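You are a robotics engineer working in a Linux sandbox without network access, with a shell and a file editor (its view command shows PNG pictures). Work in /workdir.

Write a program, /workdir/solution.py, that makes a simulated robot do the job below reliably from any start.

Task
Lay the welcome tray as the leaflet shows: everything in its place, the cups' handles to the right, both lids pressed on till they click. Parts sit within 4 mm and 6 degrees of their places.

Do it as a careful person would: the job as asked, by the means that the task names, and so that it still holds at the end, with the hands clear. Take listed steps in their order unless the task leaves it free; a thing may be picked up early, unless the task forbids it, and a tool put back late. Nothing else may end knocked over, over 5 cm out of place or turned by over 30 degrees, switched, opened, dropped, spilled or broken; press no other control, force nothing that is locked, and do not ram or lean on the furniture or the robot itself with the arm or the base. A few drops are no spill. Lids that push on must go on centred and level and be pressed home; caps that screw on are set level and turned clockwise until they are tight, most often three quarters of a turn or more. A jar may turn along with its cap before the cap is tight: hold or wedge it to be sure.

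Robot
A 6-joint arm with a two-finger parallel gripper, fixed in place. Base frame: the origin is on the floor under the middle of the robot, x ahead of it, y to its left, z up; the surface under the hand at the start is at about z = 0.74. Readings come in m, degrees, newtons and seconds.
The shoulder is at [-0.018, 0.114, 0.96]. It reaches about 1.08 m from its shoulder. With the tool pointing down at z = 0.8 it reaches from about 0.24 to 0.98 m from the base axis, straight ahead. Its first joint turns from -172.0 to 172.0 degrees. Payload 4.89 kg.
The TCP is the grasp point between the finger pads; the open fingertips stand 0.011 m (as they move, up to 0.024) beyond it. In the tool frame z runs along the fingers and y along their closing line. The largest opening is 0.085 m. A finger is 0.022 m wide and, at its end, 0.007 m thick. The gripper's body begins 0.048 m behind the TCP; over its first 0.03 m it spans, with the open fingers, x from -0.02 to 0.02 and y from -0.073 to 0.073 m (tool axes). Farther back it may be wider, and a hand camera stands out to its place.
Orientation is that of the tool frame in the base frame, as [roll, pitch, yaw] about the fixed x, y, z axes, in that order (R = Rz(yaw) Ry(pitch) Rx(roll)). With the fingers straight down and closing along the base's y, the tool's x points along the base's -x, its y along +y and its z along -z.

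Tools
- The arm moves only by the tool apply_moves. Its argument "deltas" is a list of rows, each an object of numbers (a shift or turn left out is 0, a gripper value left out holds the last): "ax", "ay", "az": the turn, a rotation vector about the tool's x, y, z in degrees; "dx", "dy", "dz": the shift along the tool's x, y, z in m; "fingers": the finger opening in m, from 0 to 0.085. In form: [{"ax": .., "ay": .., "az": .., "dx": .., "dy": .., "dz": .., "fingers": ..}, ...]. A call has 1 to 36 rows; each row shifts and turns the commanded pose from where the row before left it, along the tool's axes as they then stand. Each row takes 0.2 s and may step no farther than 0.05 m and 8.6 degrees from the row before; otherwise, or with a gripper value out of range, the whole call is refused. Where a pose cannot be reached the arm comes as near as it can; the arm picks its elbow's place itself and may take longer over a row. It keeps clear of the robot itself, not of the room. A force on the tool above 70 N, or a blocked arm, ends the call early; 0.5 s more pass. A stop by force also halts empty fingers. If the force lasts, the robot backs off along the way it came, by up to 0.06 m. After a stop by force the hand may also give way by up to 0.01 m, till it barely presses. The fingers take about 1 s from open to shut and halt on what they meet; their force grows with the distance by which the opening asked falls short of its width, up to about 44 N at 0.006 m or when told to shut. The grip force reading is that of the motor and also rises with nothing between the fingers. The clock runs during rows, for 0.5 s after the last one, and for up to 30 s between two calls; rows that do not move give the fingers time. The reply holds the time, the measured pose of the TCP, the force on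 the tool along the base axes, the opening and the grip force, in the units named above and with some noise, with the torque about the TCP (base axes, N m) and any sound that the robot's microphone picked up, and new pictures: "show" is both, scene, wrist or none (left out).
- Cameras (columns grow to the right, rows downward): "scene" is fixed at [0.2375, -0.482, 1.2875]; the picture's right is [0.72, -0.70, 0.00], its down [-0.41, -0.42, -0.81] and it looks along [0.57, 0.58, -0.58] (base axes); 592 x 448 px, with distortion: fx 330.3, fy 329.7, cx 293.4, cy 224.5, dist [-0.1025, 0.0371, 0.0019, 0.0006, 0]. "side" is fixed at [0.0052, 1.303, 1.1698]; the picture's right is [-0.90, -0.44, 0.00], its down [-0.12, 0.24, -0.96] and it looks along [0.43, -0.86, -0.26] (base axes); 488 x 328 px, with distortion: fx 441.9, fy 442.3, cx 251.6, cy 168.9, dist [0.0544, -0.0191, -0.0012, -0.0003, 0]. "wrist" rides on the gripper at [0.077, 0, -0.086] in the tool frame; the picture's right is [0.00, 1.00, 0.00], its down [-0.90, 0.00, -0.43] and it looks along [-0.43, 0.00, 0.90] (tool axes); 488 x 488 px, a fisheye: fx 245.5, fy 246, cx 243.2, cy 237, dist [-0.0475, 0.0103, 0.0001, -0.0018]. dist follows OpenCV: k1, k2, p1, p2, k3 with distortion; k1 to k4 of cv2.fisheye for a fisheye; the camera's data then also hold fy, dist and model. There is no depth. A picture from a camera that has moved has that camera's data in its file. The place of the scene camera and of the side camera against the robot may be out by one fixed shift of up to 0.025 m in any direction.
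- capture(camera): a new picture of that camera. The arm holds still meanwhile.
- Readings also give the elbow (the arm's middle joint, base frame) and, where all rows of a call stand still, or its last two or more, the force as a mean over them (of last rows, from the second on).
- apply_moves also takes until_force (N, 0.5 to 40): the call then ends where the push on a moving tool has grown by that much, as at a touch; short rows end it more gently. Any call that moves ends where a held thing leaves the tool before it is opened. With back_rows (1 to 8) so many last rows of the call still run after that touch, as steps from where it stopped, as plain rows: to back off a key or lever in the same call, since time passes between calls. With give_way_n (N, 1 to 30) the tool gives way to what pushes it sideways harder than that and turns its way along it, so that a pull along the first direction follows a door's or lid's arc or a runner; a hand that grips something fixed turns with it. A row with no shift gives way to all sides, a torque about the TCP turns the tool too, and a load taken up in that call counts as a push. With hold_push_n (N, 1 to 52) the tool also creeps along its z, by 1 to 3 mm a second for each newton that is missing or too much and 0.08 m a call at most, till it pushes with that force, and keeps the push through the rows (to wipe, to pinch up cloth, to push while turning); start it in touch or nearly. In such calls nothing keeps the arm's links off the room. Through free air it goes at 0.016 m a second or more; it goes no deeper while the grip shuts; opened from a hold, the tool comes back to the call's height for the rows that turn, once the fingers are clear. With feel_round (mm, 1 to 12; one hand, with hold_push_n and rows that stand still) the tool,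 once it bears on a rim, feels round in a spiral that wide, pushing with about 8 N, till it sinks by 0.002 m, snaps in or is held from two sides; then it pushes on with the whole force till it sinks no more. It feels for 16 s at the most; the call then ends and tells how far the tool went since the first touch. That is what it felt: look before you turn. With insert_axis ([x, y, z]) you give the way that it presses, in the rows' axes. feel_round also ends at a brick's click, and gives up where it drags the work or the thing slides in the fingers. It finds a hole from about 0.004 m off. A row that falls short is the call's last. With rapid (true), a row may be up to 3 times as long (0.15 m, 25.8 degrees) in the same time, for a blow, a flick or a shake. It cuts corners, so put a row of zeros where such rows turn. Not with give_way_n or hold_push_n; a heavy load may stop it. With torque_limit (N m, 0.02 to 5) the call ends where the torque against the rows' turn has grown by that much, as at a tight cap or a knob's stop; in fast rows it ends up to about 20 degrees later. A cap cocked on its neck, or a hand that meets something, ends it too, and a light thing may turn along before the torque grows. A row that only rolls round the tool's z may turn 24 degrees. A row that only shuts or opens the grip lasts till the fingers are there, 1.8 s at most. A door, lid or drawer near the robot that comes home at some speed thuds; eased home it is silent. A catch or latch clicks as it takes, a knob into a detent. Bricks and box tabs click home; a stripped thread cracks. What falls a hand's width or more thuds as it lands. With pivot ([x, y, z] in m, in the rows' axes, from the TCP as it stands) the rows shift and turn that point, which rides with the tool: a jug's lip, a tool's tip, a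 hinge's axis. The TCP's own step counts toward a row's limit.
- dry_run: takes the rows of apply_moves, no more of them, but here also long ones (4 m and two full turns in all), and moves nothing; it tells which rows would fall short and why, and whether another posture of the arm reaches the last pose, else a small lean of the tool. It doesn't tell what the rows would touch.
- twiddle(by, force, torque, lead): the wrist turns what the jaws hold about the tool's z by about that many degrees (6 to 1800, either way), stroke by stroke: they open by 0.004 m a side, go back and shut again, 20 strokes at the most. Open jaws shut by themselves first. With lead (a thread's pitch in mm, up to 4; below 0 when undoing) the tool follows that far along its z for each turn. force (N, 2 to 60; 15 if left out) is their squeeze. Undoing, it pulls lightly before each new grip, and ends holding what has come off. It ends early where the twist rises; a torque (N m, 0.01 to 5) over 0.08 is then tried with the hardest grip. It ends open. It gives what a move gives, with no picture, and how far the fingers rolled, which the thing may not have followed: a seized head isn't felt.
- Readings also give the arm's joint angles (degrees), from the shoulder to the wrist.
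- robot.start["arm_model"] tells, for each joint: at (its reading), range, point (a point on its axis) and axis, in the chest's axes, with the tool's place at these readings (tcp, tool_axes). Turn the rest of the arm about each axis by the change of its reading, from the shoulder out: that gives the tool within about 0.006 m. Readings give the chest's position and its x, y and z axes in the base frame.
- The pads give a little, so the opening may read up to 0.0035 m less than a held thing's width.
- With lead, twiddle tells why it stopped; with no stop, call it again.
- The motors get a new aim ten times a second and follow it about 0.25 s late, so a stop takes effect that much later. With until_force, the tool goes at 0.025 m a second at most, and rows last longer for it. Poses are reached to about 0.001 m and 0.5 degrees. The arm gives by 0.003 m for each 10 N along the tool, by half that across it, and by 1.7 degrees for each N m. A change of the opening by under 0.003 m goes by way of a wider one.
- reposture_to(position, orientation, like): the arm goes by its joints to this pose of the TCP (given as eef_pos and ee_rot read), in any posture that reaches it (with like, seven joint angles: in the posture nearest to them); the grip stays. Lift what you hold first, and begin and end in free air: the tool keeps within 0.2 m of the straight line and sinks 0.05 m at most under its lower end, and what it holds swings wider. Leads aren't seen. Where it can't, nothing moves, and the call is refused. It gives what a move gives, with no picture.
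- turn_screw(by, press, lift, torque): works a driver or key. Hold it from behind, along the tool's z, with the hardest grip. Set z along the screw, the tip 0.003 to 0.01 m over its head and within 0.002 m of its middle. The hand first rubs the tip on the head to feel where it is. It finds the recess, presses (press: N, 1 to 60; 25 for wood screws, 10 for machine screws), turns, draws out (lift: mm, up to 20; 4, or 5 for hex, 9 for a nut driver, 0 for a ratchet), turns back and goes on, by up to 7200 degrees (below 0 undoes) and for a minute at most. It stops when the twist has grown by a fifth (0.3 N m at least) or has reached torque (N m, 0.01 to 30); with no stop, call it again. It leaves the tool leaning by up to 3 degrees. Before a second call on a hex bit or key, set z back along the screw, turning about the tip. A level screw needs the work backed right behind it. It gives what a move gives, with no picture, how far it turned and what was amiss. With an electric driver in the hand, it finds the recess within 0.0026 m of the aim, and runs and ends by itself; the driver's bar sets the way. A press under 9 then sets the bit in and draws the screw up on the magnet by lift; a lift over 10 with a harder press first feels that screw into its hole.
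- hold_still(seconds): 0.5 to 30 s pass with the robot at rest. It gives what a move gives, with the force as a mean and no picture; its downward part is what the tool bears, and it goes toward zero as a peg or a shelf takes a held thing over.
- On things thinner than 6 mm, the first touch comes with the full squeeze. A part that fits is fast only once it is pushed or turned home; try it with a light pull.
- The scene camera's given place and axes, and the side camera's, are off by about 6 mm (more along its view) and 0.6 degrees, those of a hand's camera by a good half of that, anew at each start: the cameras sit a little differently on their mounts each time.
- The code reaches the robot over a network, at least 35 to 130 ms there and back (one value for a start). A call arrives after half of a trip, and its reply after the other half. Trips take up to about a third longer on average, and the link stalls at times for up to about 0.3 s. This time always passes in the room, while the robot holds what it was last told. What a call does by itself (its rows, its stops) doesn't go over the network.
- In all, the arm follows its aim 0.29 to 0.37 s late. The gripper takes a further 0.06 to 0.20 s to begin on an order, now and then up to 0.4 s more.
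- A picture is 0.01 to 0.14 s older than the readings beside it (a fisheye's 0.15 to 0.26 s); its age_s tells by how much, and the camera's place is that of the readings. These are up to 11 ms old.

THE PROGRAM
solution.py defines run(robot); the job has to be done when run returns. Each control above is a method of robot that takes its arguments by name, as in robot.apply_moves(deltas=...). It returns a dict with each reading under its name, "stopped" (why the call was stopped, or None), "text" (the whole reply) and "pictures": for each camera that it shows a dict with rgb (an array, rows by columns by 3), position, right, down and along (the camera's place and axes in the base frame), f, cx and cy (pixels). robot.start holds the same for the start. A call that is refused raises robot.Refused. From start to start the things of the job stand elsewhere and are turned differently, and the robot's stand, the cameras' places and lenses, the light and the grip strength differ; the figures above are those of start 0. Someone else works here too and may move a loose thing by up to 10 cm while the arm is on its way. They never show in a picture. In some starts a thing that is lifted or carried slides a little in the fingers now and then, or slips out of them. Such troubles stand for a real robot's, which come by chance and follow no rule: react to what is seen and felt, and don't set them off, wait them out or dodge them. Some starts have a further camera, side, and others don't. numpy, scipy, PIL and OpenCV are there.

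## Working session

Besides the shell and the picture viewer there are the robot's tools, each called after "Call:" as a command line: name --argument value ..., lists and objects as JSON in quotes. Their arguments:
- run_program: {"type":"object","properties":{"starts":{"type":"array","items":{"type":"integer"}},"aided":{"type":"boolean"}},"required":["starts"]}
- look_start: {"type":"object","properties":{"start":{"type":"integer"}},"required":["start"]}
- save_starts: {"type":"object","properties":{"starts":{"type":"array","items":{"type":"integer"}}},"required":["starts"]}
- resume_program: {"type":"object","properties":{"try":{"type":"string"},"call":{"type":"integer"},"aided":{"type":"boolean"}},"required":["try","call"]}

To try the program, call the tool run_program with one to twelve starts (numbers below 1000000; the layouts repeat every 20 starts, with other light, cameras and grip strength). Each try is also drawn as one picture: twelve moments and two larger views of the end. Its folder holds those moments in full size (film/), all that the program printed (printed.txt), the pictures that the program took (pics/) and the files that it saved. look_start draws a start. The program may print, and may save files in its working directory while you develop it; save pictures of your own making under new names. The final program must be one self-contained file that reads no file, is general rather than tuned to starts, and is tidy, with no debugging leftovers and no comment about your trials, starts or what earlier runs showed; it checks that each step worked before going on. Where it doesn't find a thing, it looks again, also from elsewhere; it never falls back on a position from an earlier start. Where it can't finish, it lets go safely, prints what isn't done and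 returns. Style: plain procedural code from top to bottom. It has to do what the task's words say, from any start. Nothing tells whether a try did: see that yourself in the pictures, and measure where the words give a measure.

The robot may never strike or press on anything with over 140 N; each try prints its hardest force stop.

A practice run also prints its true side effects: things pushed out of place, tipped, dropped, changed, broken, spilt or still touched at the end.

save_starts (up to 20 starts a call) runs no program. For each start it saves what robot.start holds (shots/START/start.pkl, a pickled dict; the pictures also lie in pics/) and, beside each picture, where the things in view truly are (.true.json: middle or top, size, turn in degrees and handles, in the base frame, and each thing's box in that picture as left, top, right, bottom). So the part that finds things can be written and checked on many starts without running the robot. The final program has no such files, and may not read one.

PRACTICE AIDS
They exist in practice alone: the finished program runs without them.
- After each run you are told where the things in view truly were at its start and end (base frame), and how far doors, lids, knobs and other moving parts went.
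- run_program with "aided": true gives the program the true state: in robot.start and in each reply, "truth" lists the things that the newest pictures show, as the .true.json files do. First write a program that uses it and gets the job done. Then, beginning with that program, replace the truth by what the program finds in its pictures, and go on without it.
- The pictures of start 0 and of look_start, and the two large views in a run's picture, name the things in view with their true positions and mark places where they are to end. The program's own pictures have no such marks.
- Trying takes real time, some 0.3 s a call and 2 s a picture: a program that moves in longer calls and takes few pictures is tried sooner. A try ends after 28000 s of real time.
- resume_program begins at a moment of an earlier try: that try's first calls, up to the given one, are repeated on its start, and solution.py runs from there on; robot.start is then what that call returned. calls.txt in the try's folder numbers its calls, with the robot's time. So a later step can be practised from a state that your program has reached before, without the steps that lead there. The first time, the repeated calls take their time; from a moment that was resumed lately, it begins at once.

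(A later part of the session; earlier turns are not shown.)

Call:
run_program --starts '[52,53,54,55,57,58,59,60,61,62]'

```text
start 52: the program ran to its end; ended at 859 s after 476 calls; force stops 0; side effects: none; picture: runs/024_start52/film.png
truly, at the start (base frame, m): walnut tray middle [0.619, 0.111, 0.753], turned -96.0 degrees; tea rack middle [0.608, 0.432, 0.758], turned -86.0 degrees; divider middle [0.519, 0.509, 0.771], turned -90.0 degrees; divider middle [0.519, 0.461, 0.771], turned -90.0 degrees; red tea pack middle [0.45, 0.481, 0.776], turned 180.0 degrees; green tea pack middle [0.717, 0.396, 0.776], turned -64.0 degrees; yellow tea pack middle [0.834, 0.496, 0.776], turned 154.0 degrees; brown coffee canister middle [0.821, -0.171, 0.77], turned 14.0 degrees; white sugar canister middle [0.474, -0.372, 0.77], turned 175.0 degrees; teal cup middle [0.666, -0.229, 0.776], turned -54.0 degrees; wood-handled spoon middle [0.482, -0.248, 0.754], turned -90.0 degrees; teal cup middle [0.639, -0.383, 0.776], turned 27.0 degrees; wood-handled spoon middle [0.482, -0.292, 0.754], turned -90.0 degrees; milk portion middle [0.722, 0.482, 0.754], turned 87.0 degrees; milk portion middle [0.406, 0.285, 0.754], turned -147.0 degrees; milk portion middle [0.439, 0.381, 0.754], turned 164.0 degrees
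truly, at the end (base frame, m): walnut tray middle [0.619, 0.111, 0.753], turned -96.0 degrees; tea rack middle [0.717, 0.19, 0.766], turned -95.0 degrees; divider middle [0.715, 0.166, 0.779], turned -94.0 degrees; divider middle [0.719, 0.215, 0.779], turned -95.0 degrees; red tea pack middle [0.722, 0.24, 0.788], turned -95.0 degrees; green tea pack middle [0.717, 0.19, 0.788], turned 85.0 degrees; yellow tea pack middle [0.712, 0.14, 0.788], turned 175.0 degrees; brown coffee canister middle [0.703, 0.052, 0.778], turned 40.0 degrees; white sugar canister middle [0.696, -0.033, 0.778], turned -146.0 degrees; teal cup middle [0.556, 0.24, 0.784], turned -96.0 degrees; wood-handled spoon middle [0.556, 0.157, 0.766], turned -95.0 degrees; teal cup middle [0.539, 0.065, 0.784], turned -95.0 degrees; wood-handled spoon middle [0.539, -0.021, 0.766], turned -96.0 degrees; milk portion middle [0.622, -0.025, 0.762], turned 36.0 degrees; milk portion middle [0.649, 0.244, 0.762], turned -154.0 degrees; milk portion middle [0.639, 0.154, 0.762], turned 144.0 degrees
green pack: the fingers missed it
cup: it slipped out of the fingers
The tray is laid.

start 53: the program ran to its end; ended at 843 s after 452 calls; force stops 0; side effects: none; picture: runs/024_start53/film.png
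truly, at the start (base frame, m): walnut tray middle [0.524, 0.05, 0.753], turned -90.0 degrees; tea rack middle [0.584, 0.424, 0.758], turned 88.0 degrees; divider middle [0.469, 0.459, 0.771], turned -90.0 degrees; divider middle [0.469, 0.411, 0.771], turned -90.0 degrees; red tea pack middle [0.41, 0.313, 0.776], turned -121.0 degrees; green tea pack middle [0.797, 0.209, 0.776], turned 114.0 degrees; yellow tea pack middle [0.782, 0.379, 0.776], turned -51.0 degrees; brown coffee canister middle [0.342, -0.093, 0.77], turned -10.0 degrees; white sugar canister middle [0.568, -0.28, 0.77], turned -87.0 degrees; teal cup middle [0.659, -0.259, 0.776], turned 113.0 degrees; wood-handled spoon middle [0.432, -0.298, 0.754], turned -90.0 degrees; teal cup middle [0.622, -0.407, 0.776], turned 2.0 degrees; wood-handled spoon middle [0.432, -0.342, 0.754], turned -90.0 degrees; milk portion middle [0.574, 0.589, 0.754], turned 140.0 degrees; milk portion middle [0.367, 0.459, 0.754], turned 153.0 degrees; milk portion middle [0.672, 0.467, 0.754], turned -167.0 degrees
truly, at the end (base frame, m): walnut tray middle [0.524, 0.05, 0.753], turned -90.0 degrees; tea rack middle [0.613, 0.137, 0.766], turned 90.0 degrees; divider middle [0.612, 0.112, 0.779], turned -90.0 degrees; divider middle [0.614, 0.162, 0.779], turned -90.0 degrees; red tea pack middle [0.613, 0.188, 0.788], turned -90.0 degrees; green tea pack middle [0.615, 0.137, 0.788], turned 180.0 degrees; yellow tea pack middle [0.612, 0.087, 0.788], turned 180.0 degrees; brown coffee canister middle [0.614, 0.0, 0.778], turned 20.0 degrees; white sugar canister middle [0.613, -0.085, 0.778], turned -57.0 degrees; teal cup middle [0.45, 0.171, 0.784], turned -91.0 degrees; wood-handled spoon middle [0.458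, 0.09, 0.766], turned -90.0 degrees; teal cup middle [0.449, -0.002, 0.784], turned -91.0 degrees; wood-handled spoon middle [0.456, -0.089, 0.766], turned -90.0 degrees; milk portion middle [0.542, -0.085, 0.762], turned 65.0 degrees; milk portion middle [0.54, 0.185, 0.762], turned 108.0 degrees; milk portion middle [0.54, 0.005, 0.762], turned 148.0 degrees
The tray is laid.

start 54: the program ran to its end; ended at 748 s after 423 calls; force stops 0; side effects: none; picture: runs/024_start54/film.png
truly, at the start (base frame, m): walnut tray middle [0.588, 0.14, 0.753], turned -94.0 degrees; tea rack middle [0.672, 0.434, 0.758], turned 174.0 degrees; divider middle [0.519, 0.559, 0.771], turned -90.0 degrees; divider middle [0.519, 0.511, 0.771], turned -90.0 degrees; red tea pack middle [0.716, 0.527, 0.776], turned -171.0 degrees; green tea pack middle [0.604, 0.586, 0.776], turned -36.0 degrees; yellow tea pack middle [0.646, 0.677, 0.776], turned -145.0 degrees; brown coffee canister middle [0.846, -0.142, 0.77], turned 172.0 degrees; white sugar canister middle [0.598, -0.125, 0.77], turned 178.0 degrees; teal cup middle [0.707, -0.138, 0.776], turned -70.0 degrees; wood-handled spoon middle [0.482, -0.198, 0.754], turned -90.0 degrees; teal cup middle [0.637, -0.291, 0.776], turned 58.0 degrees; wood-handled spoon middle [0.482, -0.242, 0.754], turned -90.0 degrees; milk portion middle [0.4, 0.111, 0.754], turned 4.0 degrees; milk portion middle [0.446, 0.604, 0.754], turned -103.0 degrees; milk portion middle [0.429, 0.481, 0.754], turned 34.0 degrees
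truly, at the end (base frame, m): walnut tray middle [0.588, 0.14, 0.753], turned -94.0 degrees; tea rack middle [0.685, 0.221, 0.766], turned -94.0 degrees; divider middle [0.684, 0.196, 0.779], turned -94.0 degrees; divider middle [0.686, 0.245, 0.779], turned -94.0 degrees; red tea pack middle [0.688, 0.27, 0.788], turned -94.0 degrees; green tea pack middle [0.685, 0.221, 0.788], turned -4.0 degrees; yellow tea pack middle [0.682, 0.171, 0.788], turned -94.0 degrees; brown coffee canister middle [0.674, 0.084, 0.778], turned -162.0 degrees; white sugar canister middle [0.669, -0.002, 0.778], turned -167.0 degrees; teal cup middle [0.51, 0.092, 0.784], turned -95.0 degrees; wood-handled spoon middle [0.525, 0.184, 0.766], turned -94.0 degrees; teal cup middle [0.522, 0.266, 0.784], turned -93.0 degrees; wood-handled spoon middle [0.51, 0.006, 0.766], turned -94.0 degrees; milk portion middle [0.614, 0.273, 0.762], turned 15.0 degrees; milk portion middle [0.595, 0.003, 0.762], turned -168.0 degrees; milk portion middle [0.608, 0.184, 0.762], turned -1.0 degrees
lid: the fingers missed it
The tray is laid.

start 55: the program ran to its end; ended at 805 s after 420 calls; force stops 0; side effects: none; picture: runs/024_start55/film.png
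truly, at the start (base frame, m): walnut tray middle [0.572, 0.156, 0.753], turned 81.0 degrees; tea rack middle [0.624, 0.512, 0.758], turned -83.0 degrees; divider middle [0.519, 0.559, 0.771], turned -90.0 degrees; divider middle [0.519, 0.511, 0.771], turned -90.0 degrees; red tea pack middle [0.425, 0.453, 0.776], turned 69.0 degrees; green tea pack middle [0.516, 0.43, 0.776], turned 179.0 degrees; yellow tea pack middle [0.732, 0.452, 0.776], turned -146.0 degrees; brown coffee canister middle [0.632, -0.286, 0.77], turned -116.0 degrees; white sugar canister middle [0.676, -0.109, 0.77], turned 11.0 degrees; teal cup middle [0.769, -0.144, 0.776], turned -4.0 degrees; wood-handled spoon middle [0.482, -0.198, 0.754], turned -90.0 degrees; teal cup middle [0.761, -0.308, 0.776], turned -144.0 degrees; wood-handled spoon middle [0.482, -0.242, 0.754], turned -90.0 degrees; milk portion middle [0.834, 0.585, 0.754], turned -42.0 degrees; milk portion middle [0.548, 0.641, 0.754], turned 12.0 degrees; milk portion middle [0.434, 0.557, 0.754], turned 10.0 degrees
truly, at the end (base frame, m): walnut tray middle [0.572, 0.156, 0.753], turned 81.0 degrees; tea rack middle [0.471, 0.082, 0.766], turned -99.0 degrees; divider middle [0.475, 0.107, 0.779], turned -99.0 degrees; divider middle [0.467, 0.058, 0.779], turned -99.0 degrees; red tea pack middle [0.463, 0.032, 0.788], turned -99.0 degrees; green tea pack middle [0.471, 0.083, 0.788], turned -99.0 degrees; yellow tea pack middle [0.478, 0.132, 0.788], turned -100.0 degrees; brown coffee canister middle [0.491, 0.219, 0.778], turned -72.0 degrees; white sugar canister middle [0.505, 0.303, 0.778], turned 47.0 degrees; teal cup middle [0.627, 0.025, 0.784], turned 82.0 degrees; wood-handled spoon middle [0.633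, 0.107, 0.766], turned 81.0 degrees; teal cup middle [0.652, 0.197, 0.784], turned 84.0 degrees; wood-handled spoon middle [0.659, 0.283, 0.766], turned 81.0 degrees; milk portion middle [0.576, 0.292, 0.762], turned -66.0 degrees; milk portion middle [0.563, 0.202, 0.762], turned -27.0 degrees; milk portion middle [0.535, 0.026, 0.762], turned -43.0 degrees
cup: the fingers missed it
The tray is laid.

start 57: the program ran to its end; ended at 688 s after 389 calls; force stops 0; side effects: none; picture: runs/024_start57/film.png
truly, at the start (base frame, m): walnut tray middle [0.599, 0.094, 0.753], turned -87.0 degrees; tea rack middle [0.604, 0.597, 0.758], turned 57.0 degrees; divider middle [0.519, 0.459, 0.771], turned -90.0 degrees; divider middle [0.519, 0.411, 0.771], turned -90.0 degrees; red tea pack middle [0.661, 0.46, 0.776], turned 29.0 degrees; green tea pack middle [0.822, 0.368, 0.776], turned -6.0 degrees; yellow tea pack middle [0.831, 0.509, 0.776], turned -178.0 degrees; brown coffee canister middle [0.488, -0.417, 0.77], turned -103.0 degrees; white sugar canister middle [0.603, -0.255, 0.77], turned -83.0 degrees; teal cup middle [0.733, -0.199, 0.776], turned -114.0 degrees; wood-handled spoon middle [0.482, -0.298, 0.754], turned -90.0 degrees; teal cup middle [0.61, -0.404, 0.776], turned -3.0 degrees; wood-handled spoon middle [0.482, -0.342, 0.754], turned -90.0 degrees; milk portion middle [0.467, 0.356, 0.754], turned 41.0 degrees; milk portion middle [0.398, 0.295, 0.754], turned -132.0 degrees; milk portion middle [0.686, 0.392, 0.754], turned 160.0 degrees
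truly, at the end (base frame, m): walnut tray middle [0.599, 0.094, 0.753], turned -87.0 degrees; tea rack middle [0.685, 0.186, 0.766], turned 93.0 degrees; divider middle [0.687, 0.161, 0.779], turned -87.0 degrees; divider middle [0.684, 0.211, 0.779], turned -87.0 degrees; red tea pack middle [0.682, 0.236, 0.788], turned 93.0 degrees; green tea pack middle [0.685, 0.185, 0.788], turned 3.0 degrees; yellow tea pack middle [0.687, 0.137, 0.788], turned 93.0 degrees; brown coffee canister middle [0.691, 0.048, 0.778], turned -55.0 degrees; white sugar canister middle [0.695, -0.037, 0.778], turned -50.0 degrees; teal cup middle [0.527, 0.036, 0.784], turned -88.0 degrees; wood-handled spoon middle [0.531, 0.131, 0.766], turned -87.0 degrees; teal cup middle [0.518, 0.21, 0.784], turned -89.0 degrees; wood-handled spoon middle [0.54, -0.049, 0.766], turned -87.0 degrees; milk portion middle [0.618, 0.05, 0.762], turned -1.0 degrees; milk portion middle [0.608, 0.229, 0.762], turned -160.0 degrees; milk portion middle [0.623, -0.04, 0.762], turned 134.0 degrees
The tray is laid.

start 58: the program ran to its end; ended at 1018 s after 519 calls; force stops 0; side effects: none; picture: runs/024_start58/film.png
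truly, at the start (base frame, m): walnut tray middle [0.628, 0.105, 0.753], turned 90.0 degrees; tea rack middle [0.718, 0.427, 0.758], turned -99.0 degrees; divider middle [0.619, 0.509, 0.771], turned -90.0 degrees; divider middle [0.619, 0.461, 0.771], turned -90.0 degrees; red tea pack middle [0.959, 0.462, 0.776], turned -56.0 degrees; green tea pack middle [0.856, 0.279, 0.776], turned -5.0 degrees; yellow tea pack middle [0.932, 0.383, 0.776], turned 13.0 degrees; brown coffee canister middle [0.647, -0.409, 0.77], turned -95.0 degrees; white sugar canister middle [0.967, -0.172, 0.77], turned 37.0 degrees; teal cup middle [0.825, -0.176, 0.776], turned -85.0 degrees; wood-handled spoon middle [0.582, -0.248, 0.754], turned -90.0 degrees; teal cup middle [0.802, -0.301, 0.776], turned 112.0 degrees; wood-handled spoon middle [0.582, -0.292, 0.754], turned -90.0 degrees; milk portion middle [0.681, 0.643, 0.754], turned 126.0 degrees; milk portion middle [0.628, 0.386, 0.754], turned 126.0 degrees; milk portion middle [0.819, 0.47, 0.754], turned 57.0 degrees
truly, at the end (base frame, m): walnut tray middle [0.628, 0.105, 0.753], turned 90.0 degrees; tea rack middle [0.54, 0.016, 0.766], turned 90.0 degrees; divider middle [0.54, 0.041, 0.779], turned -90.0 degrees; divider middle [0.54, -0.009, 0.779], turned -89.0 degrees; red tea pack middle [0.541, -0.034, 0.788], turned -180.0 degrees; green tea pack middle [0.539, 0.017, 0.788], turned -90.0 degrees; yellow tea pack middle [0.541, 0.065, 0.788], turned -89.0 degrees; brown coffee canister middle [0.537, 0.154, 0.778], turned -50.0 degrees; white sugar canister middle [0.537, 0.24, 0.778], turned 37.0 degrees; teal cup middle [0.703, -0.015, 0.784], turned 90.0 degrees; wood-handled spoon middle [0.696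, 0.067, 0.766], turned 90.0 degrees; teal cup middle [0.703, 0.161, 0.784], turned 91.0 degrees; wood-handled spoon middle [0.695, 0.245, 0.766], turned 90.0 degrees; milk portion middle [0.609, 0.24, 0.762], turned 112.0 degrees; milk portion middle [0.611, -0.029, 0.762], turned 82.0 degrees; milk portion middle [0.61, 0.151, 0.762], turned 28.0 degrees
divider: it slipped out of the fingers
divider: it slipped out of the fingers
The tray is laid.

start 59: the program ran to its end; ended at 791 s after 434 calls; force stops 0; side effects: none; picture: runs/024_start59/film.png
truly, at the start (base frame, m): walnut tray middle [0.584, 0.108, 0.753], turned -87.0 degrees; tea rack middle [0.453, 0.616, 0.758], turned 170.0 degrees; divider middle [0.519, 0.509, 0.771], turned -90.0 degrees; divider middle [0.519, 0.461, 0.771], turned -90.0 degrees; red tea pack middle [0.668, 0.518, 0.776], turned -141.0 degrees; green tea pack middle [0.777, 0.376, 0.776], turned 165.0 degrees; yellow tea pack middle [0.593, 0.537, 0.776], turned -73.0 degrees; brown coffee canister middle [0.816, -0.276, 0.77], turned -35.0 degrees; white sugar canister middle [0.553, -0.347, 0.77], turned 87.0 degrees; teal cup middle [0.793, -0.179, 0.776], turned -5.0 degrees; wood-handled spoon middle [0.482, -0.248, 0.754], turned -90.0 degrees; teal cup middle [0.652, -0.186, 0.776], turned 99.0 degrees; wood-handled spoon middle [0.482, -0.292, 0.754], turned -90.0 degrees; milk portion middle [0.662, 0.362, 0.754], turned 172.0 degrees; milk portion middle [0.674, 0.432, 0.754], turned 48.0 degrees; milk portion middle [0.411, 0.348, 0.754], turned -169.0 degrees
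truly, at the end (base frame, m): walnut tray middle [0.584, 0.108, 0.753], turned -87.0 degrees; tea rack middle [0.667, 0.201, 0.766], turned -87.0 degrees; divider middle [0.668, 0.175, 0.779], turned -86.0 degrees; divider middle [0.666, 0.226, 0.779], turned -86.0 degrees; red tea pack middle [0.663, 0.25, 0.788], turned -87.0 degrees; green tea pack middle [0.667, 0.201, 0.788], turned -87.0 degrees; yellow tea pack middle [0.67, 0.15, 0.788], turned -177.0 degrees; brown coffee canister middle [0.677, 0.063, 0.778], turned -17.0 degrees; white sugar canister middle [0.682, -0.021, 0.778], turned 120.0 degrees; teal cup middle [0.513, 0.05, 0.784], turned -86.0 degrees; wood-handled spoon middle [0.515, 0.143, 0.766], turned -86.0 degrees; teal cup middle [0.502, 0.224, 0.784], turned -87.0 degrees; wood-handled spoon middle [0.525, -0.035, 0.766], turned -87.0 degrees; milk portion middle [0.603, 0.064, 0.762], turned 145.0 degrees; milk portion middle [0.608, -0.025, 0.762], turned 7.0 degrees; milk portion middle [0.593, 0.244, 0.762], turned -180.0 degrees
divider: something has been moved
The tray is laid.

start 60: the program ran to its end; ended at 732 s after 424 calls; force stops 0; side effects: none; picture: runs/024_start60/film.png
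truly, at the start (base frame, m): walnut tray middle [0.59, 0.099, 0.753], turned -87.0 degrees; tea rack middle [0.873, 0.454, 0.758], turned -145.0 degrees; divider middle [0.519, 0.509, 0.771], turned -90.0 degrees; divider middle [0.519, 0.461, 0.771], turned -90.0 degrees; red tea pack middle [0.514, 0.394, 0.776], turned -165.0 degrees; green tea pack middle [0.63, 0.399, 0.776], turned 171.0 degrees; yellow tea pack middle [0.461, 0.606, 0.776], turned -176.0 degrees; brown coffee canister middle [0.686, -0.397, 0.77], turned 34.0 degrees; white sugar canister middle [0.603, -0.275, 0.77], turned -20.0 degrees; teal cup middle [0.644, -0.197, 0.776], turned 2.0 degrees; wood-handled spoon middle [0.482, -0.248, 0.754], turned -90.0 degrees; teal cup middle [0.721, -0.292, 0.776], turned -87.0 degrees; wood-handled spoon middle [0.482, -0.292, 0.754], turned -90.0 degrees; milk portion middle [0.41, 0.426, 0.754], turned -85.0 degrees; milk portion middle [0.398, 0.319, 0.754], turned 155.0 degrees; milk portion middle [0.389, 0.595, 0.754], turned 52.0 degrees
truly, at the end (base frame, m): walnut tray middle [0.59, 0.099, 0.753], turned -87.0 degrees; tea rack middle [0.677, 0.192, 0.766], turned -87.0 degrees; divider middle [0.678, 0.167, 0.779], turned -87.0 degrees; divider middle [0.676, 0.216, 0.779], turned -87.0 degrees; red tea pack middle [0.675, 0.242, 0.788], turned -88.0 degrees; green tea pack middle [0.676, 0.192, 0.788], turned -87.0 degrees; yellow tea pack middle [0.68, 0.14, 0.788], turned 92.0 degrees; brown coffee canister middle [0.682, 0.054, 0.778], turned 66.0 degrees; white sugar canister middle [0.688, -0.031, 0.778], turned 28.0 degrees; teal cup middle [0.509, 0.216, 0.784], turned -88.0 degrees; wood-handled spoon middle [0.522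, 0.135, 0.766], turned -87.0 degrees; teal cup middle [0.517, 0.043, 0.784], turned -88.0 degrees; wood-handled spoon middle [0.529, -0.045, 0.766], turned -87.0 degrees; milk portion middle [0.606, 0.146, 0.762], turned -113.0 degrees; milk portion middle [0.6, 0.235, 0.762], turned 142.0 degrees; milk portion middle [0.609, 0.054, 0.762], turned -5.0 degrees
The tray is laid.

start 61: the program ran to its end; ended at 747 s after 413 calls; force stops 0; side effects: none; picture: runs/024_start61/film.png
truly, at the start (base frame, m): walnut tray middle [0.581, 0.058, 0.753], turned -89.0 degrees; tea rack middle [0.605, 0.407, 0.758], turned 81.0 degrees; divider middle [0.519, 0.459, 0.771], turned -90.0 degrees; divider middle [0.519, 0.411, 0.771], turned -90.0 degrees; red tea pack middle [0.835, 0.432, 0.776], turned 45.0 degrees; green tea pack middle [0.758, 0.365, 0.776], turned -36.0 degrees; yellow tea pack middle [0.639, 0.564, 0.776], turned -140.0 degrees; brown coffee canister middle [0.59, -0.315, 0.77], turned -122.0 degrees; white sugar canister middle [0.655, -0.212, 0.77], turned -116.0 degrees; teal cup middle [0.775, -0.236, 0.776], turned 167.0 degrees; wood-handled spoon middle [0.482, -0.298, 0.754], turned -90.0 degrees; teal cup middle [0.722, -0.425, 0.776], turned 174.0 degrees; wood-handled spoon middle [0.482, -0.342, 0.754], turned -90.0 degrees; milk portion middle [0.476, 0.519, 0.754], turned -154.0 degrees; milk portion middle [0.396, 0.192, 0.754], turned 120.0 degrees; milk portion middle [0.444, 0.327, 0.754], turned -150.0 degrees
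truly, at the end (base frame, m): walnut tray middle [0.581, 0.058, 0.753], turned -89.0 degrees; tea rack middle [0.67, 0.148, 0.766], turned 91.0 degrees; divider middle [0.671, 0.123, 0.779], turned -89.0 degrees; divider middle [0.67, 0.173, 0.779], turned -89.0 degrees; red tea pack middle [0.669, 0.2, 0.788], turned 90.0 degrees; green tea pack middle [0.671, 0.147, 0.788], turned 0.0 degrees; yellow tea pack middle [0.67, 0.098, 0.788], turned 91.0 degrees; brown coffee canister middle [0.673, 0.01, 0.778], turned -91.0 degrees; white sugar canister middle [0.676, -0.074, 0.778], turned -100.0 degrees; teal cup middle [0.504, 0.178, 0.784], turned -90.0 degrees; wood-handled spoon middle [0.514, 0.096, 0.766], turned -89.0 degrees; teal cup middle [0.507, 0.003, 0.784], turned -90.0 degrees; wood-handled spoon middle [0.518, -0.084, 0.766], turned -89.0 degrees; milk portion middle [0.6, 0.014, 0.762], turned 148.0 degrees; milk portion middle [0.596, 0.194, 0.762], turned 105.0 degrees; milk portion middle [0.598, 0.103, 0.762], turned -179.0 degrees
rack: the fingers missed it
The tray is laid.

start 62: the program ran to its end; ended at 750 s after 417 calls; force stops 0; side effects: none; picture: runs/024_start62/film.png
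truly, at the start (base frame, m): walnut tray middle [0.65, 0.162, 0.753], turned -93.0 degrees; tea rack middle [0.661, 0.481, 0.758], turned -92.0 degrees; divider middle [0.569, 0.559, 0.771], turned -90.0 degrees; divider middle [0.569, 0.511, 0.771], turned -90.0 degrees; red tea pack middle [0.825, 0.493, 0.776], turned 21.0 degrees; green tea pack middle [0.75, 0.418, 0.776], turned -37.0 degrees; yellow tea pack middle [0.617, 0.639, 0.776], turned -10.0 degrees; brown coffee canister middle [0.448, -0.011, 0.77], turned 94.0 degrees; white sugar canister middle [0.779, -0.271, 0.77], turned 37.0 degrees; teal cup middle [0.67, -0.167, 0.776], turned -99.0 degrees; wood-handled spoon middle [0.532, -0.198, 0.754], turned -90.0 degrees; teal cup middle [0.867, -0.151, 0.776], turned -71.0 degrees; wood-handled spoon middle [0.534, -0.243, 0.754], turned -90.0 degrees; milk portion middle [0.751, 0.527, 0.754], turned 121.0 degrees; milk portion middle [0.502, 0.643, 0.754], turned -7.0 degrees; milk portion middle [0.468, 0.197, 0.754], turned -98.0 degrees
truly, at the end (base frame, m): walnut tray middle [0.65, 0.162, 0.753], turned -93.0 degrees; tea rack middle [0.745, 0.246, 0.766], turned -93.0 degrees; divider middle [0.744, 0.221, 0.779], turned -93.0 degrees; divider middle [0.747, 0.271, 0.779], turned -93.0 degrees; red tea pack middle [0.749, 0.296, 0.788], turned 87.0 degrees; green tea pack middle [0.745, 0.246, 0.788], turned -3.0 degrees; yellow tea pack middle [0.744, 0.195, 0.788], turned -3.0 degrees; brown coffee canister middle [0.738, 0.107, 0.778], turned 106.0 degrees; white sugar canister middle [0.734, 0.022, 0.778], turned 64.0 degrees; teal cup middle [0.581, 0.285, 0.784], turned -94.0 degrees; wood-handled spoon middle [0.586,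 0.204, 0.766], turned -93.0 degrees; teal cup middle [0.572, 0.112, 0.784], turned -94.0 degrees; wood-handled spoon middle [0.577, 0.026, 0.766], turned -92.0 degrees; milk portion middle [0.661, 0.026, 0.762], turned 74.0 degrees; milk portion middle [0.665, 0.115, 0.762], turned -56.0 degrees; milk portion middle [0.674, 0.295, 0.762], turned -101.0 degrees
The tray is laid.
```

```bash
cd /workdir; ls; wc -l src/*.py; cat build.sh; export OMP_NUM_THREADS=1 OPENBLAS_NUM_THREADS=1; timeout 100 python3 stats.py 024 | tail -80
```

```text
__pycache__
build.sh
cal1.py
collect.py
cols.pkl
dbg.py
dev.py
dev2.py
drops.py
ds19.py
e1.py
e10.py
e11.py
e12.py
e2.py
e3.py
e4.py
e5.py
e6.py
e7.py
e8.py
e9.py
ed.py
fitted.pkl
geo.py
harn_arm.py
harn_drop.py
harn_inj.py
k0.npy
lg.py
lib0.py
mont.py
mounts.pkl
pics
runs
shots
show.py
solution.py
src
src_014
src_019
src_021
src_022
start0
stats.py
t1.py
t10.py
t11.py
t12.py
t13.py
t14.py
t15.py
t16.py
t17.py
t18.py
t19.py
t2.py
t20.py
t21.py
t22.py
t23.py
t24.py
t25.py
t26.py
t27.py
t28.py
t29.py
t3.py
t30.py
t31.py
t32.py
t33.py
t34.py
t35.py
t36.py
t37.py
t38.py
t39.py
t4.py
t40.py
t41.py
t42.py
t43.py
t44.py
t45.py
t46.py
t47.py
t48.py
t49.py
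t5.py
t50.py
t51.py
t52.py
t53.py
t54.py
t55.py
t56.py
t57.py
t58.py
t59.py
t6.py
t60.py
t61.py
t62.py
t63.py
t64.py
t65.py
t66.py
t67.py
t68.out
t68.py
t69.py
t7.py
t70.py
t71.py
t72.py
t73.py
t74.py
t75.py
t76.py
t8.py
t9.py
t_cal.py
t_col.py
t_det.py
t_fit.py
t_plan.py
tomo.py
v
   68 src/a_head.py
  406 src/b_models.py
  241 src/c_vision.py
  252 src/d_find.py
  208 src/e_arm.py
   59 src/f_survey.py
  382 src/g_handle.py
  175 src/h_run.py
 1791 total
#!/bin/sh
cd /workdir; cat src/*.py > ${1:-solution.py}; [ -n "$2" ] && cat dbg.py >> ${1:-solution.py}; python3 -m py_compile ${1:-solution.py}
rack first ok 10/10 z -0.3 0.3 xy max 1.0 | insp 10/10 max [0.7 1.  0.4] | locate min 0.76 med 0.83
    blocked []
divider first ok 13/21 z -1.6 3.8 xy max 0.9 | insp 20/20 max [1.3 1.7 0.8] | locate min 0.05 med 0.69
    blocked [('52', [-0.5, -0.9, 31.6]), ('54', [1.0, 1.8, 31.5]), ('58', [-0.2, 0.2, 29.2]), ('58', [0.8, 0.1, 31.9]), ('59', [0.4, 1.5, 32.1]), ('60', [-0.4, -0.8, 32.2]), ('62', [0.0, 0.5, 32.0]), ('62', [1.4, -0.4, 30.3])]
pack first ok 30/30 z -0.8 5.9 xy max 1.7 | insp 30/30 max [1.5 1.3 1.3] | locate min 0.82 med 0.91
    blocked []
canister first ok 19/20 z -0.3 0.5 xy max 1.1 | insp 20/20 max [1.  1.4 0.2] | locate min 0.60 med 0.79
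    blocked [('54', [1.0, -0.9, 7.9])]
lid first ok 20/20 z -2.9 -0.3 xy max 1.4 | insp 20/20 max [1.  1.9 0.1] | locate min 0.78 med 0.84
    blocked []
milk first ok 38/40 z -0.7 1.4 xy max 1.3 | insp 40/40 max [1.4 1.1 0.2] | locate min 0.86 med 0.91
    blocked [('53', [-0.8, -0.5, 7.4]), ('62', [-1.6, 1.9, 8.8])]
cup first ok 20/20 z -0.2 0.3 xy max 1.6 | insp 20/20 max [1.3 1.  3. ] | locate min 0.75 med 0.79
    blocked []
spoon first ok 13/20 z -1.3 0.9 xy max 1.0 | insp 22/22 max [1.  2.3 0.7] | locate min 0.01 med 0.82
    blocked [('52', [0.3, -0.9, 5.3]), ('52', [-0.7, -2.2, 5.3]), ('53', [0.3, -0.6, 5.6]), ('58', [0.8, -0.4, 5.4]), ('59', [-0.5, -0.8, 5.3]), ('61', [-0.1, -0.5, 5.6]), ('62', [0.8, -1.4, 5.4])]
tray [0.57   0.6391 0.6755 0.77  ]
54 canister L44 in hand 0.54>0.68 SLID [0.9, -0.6, -3.7] [-0.6, -0.9, 0.0]
54 spoon L86 in hand 0.53>0.61 SLID [-0.0, -0.0, -3.0] [0.0, 0.0, 0.0]
55 pack L30 in hand 0.72>0.76 SLID [-0.2, -0.2, -1.9] [-0.3, 0.1, -0.1]
57 milk L66 in hand 0.40>0.79 SLID [-1.2, -0.4, -4.7] [-0.5, 1.3, 0.1]
58 divider L38 in hand 0.67>0.78 SLID [-0.1, -0.1, 0.7] [0.1, -2.1, 0.1]
58 pack L55 in hand 0.49>0.89 SLID [0.8, 0.0, -7.0] [-0.0, -1.4, -0.0]
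58 cup L99 in hand 0.70>0.80 SLID [-0.2, 0.3, -0.1] [0.8, 0.8, 3.5]
```

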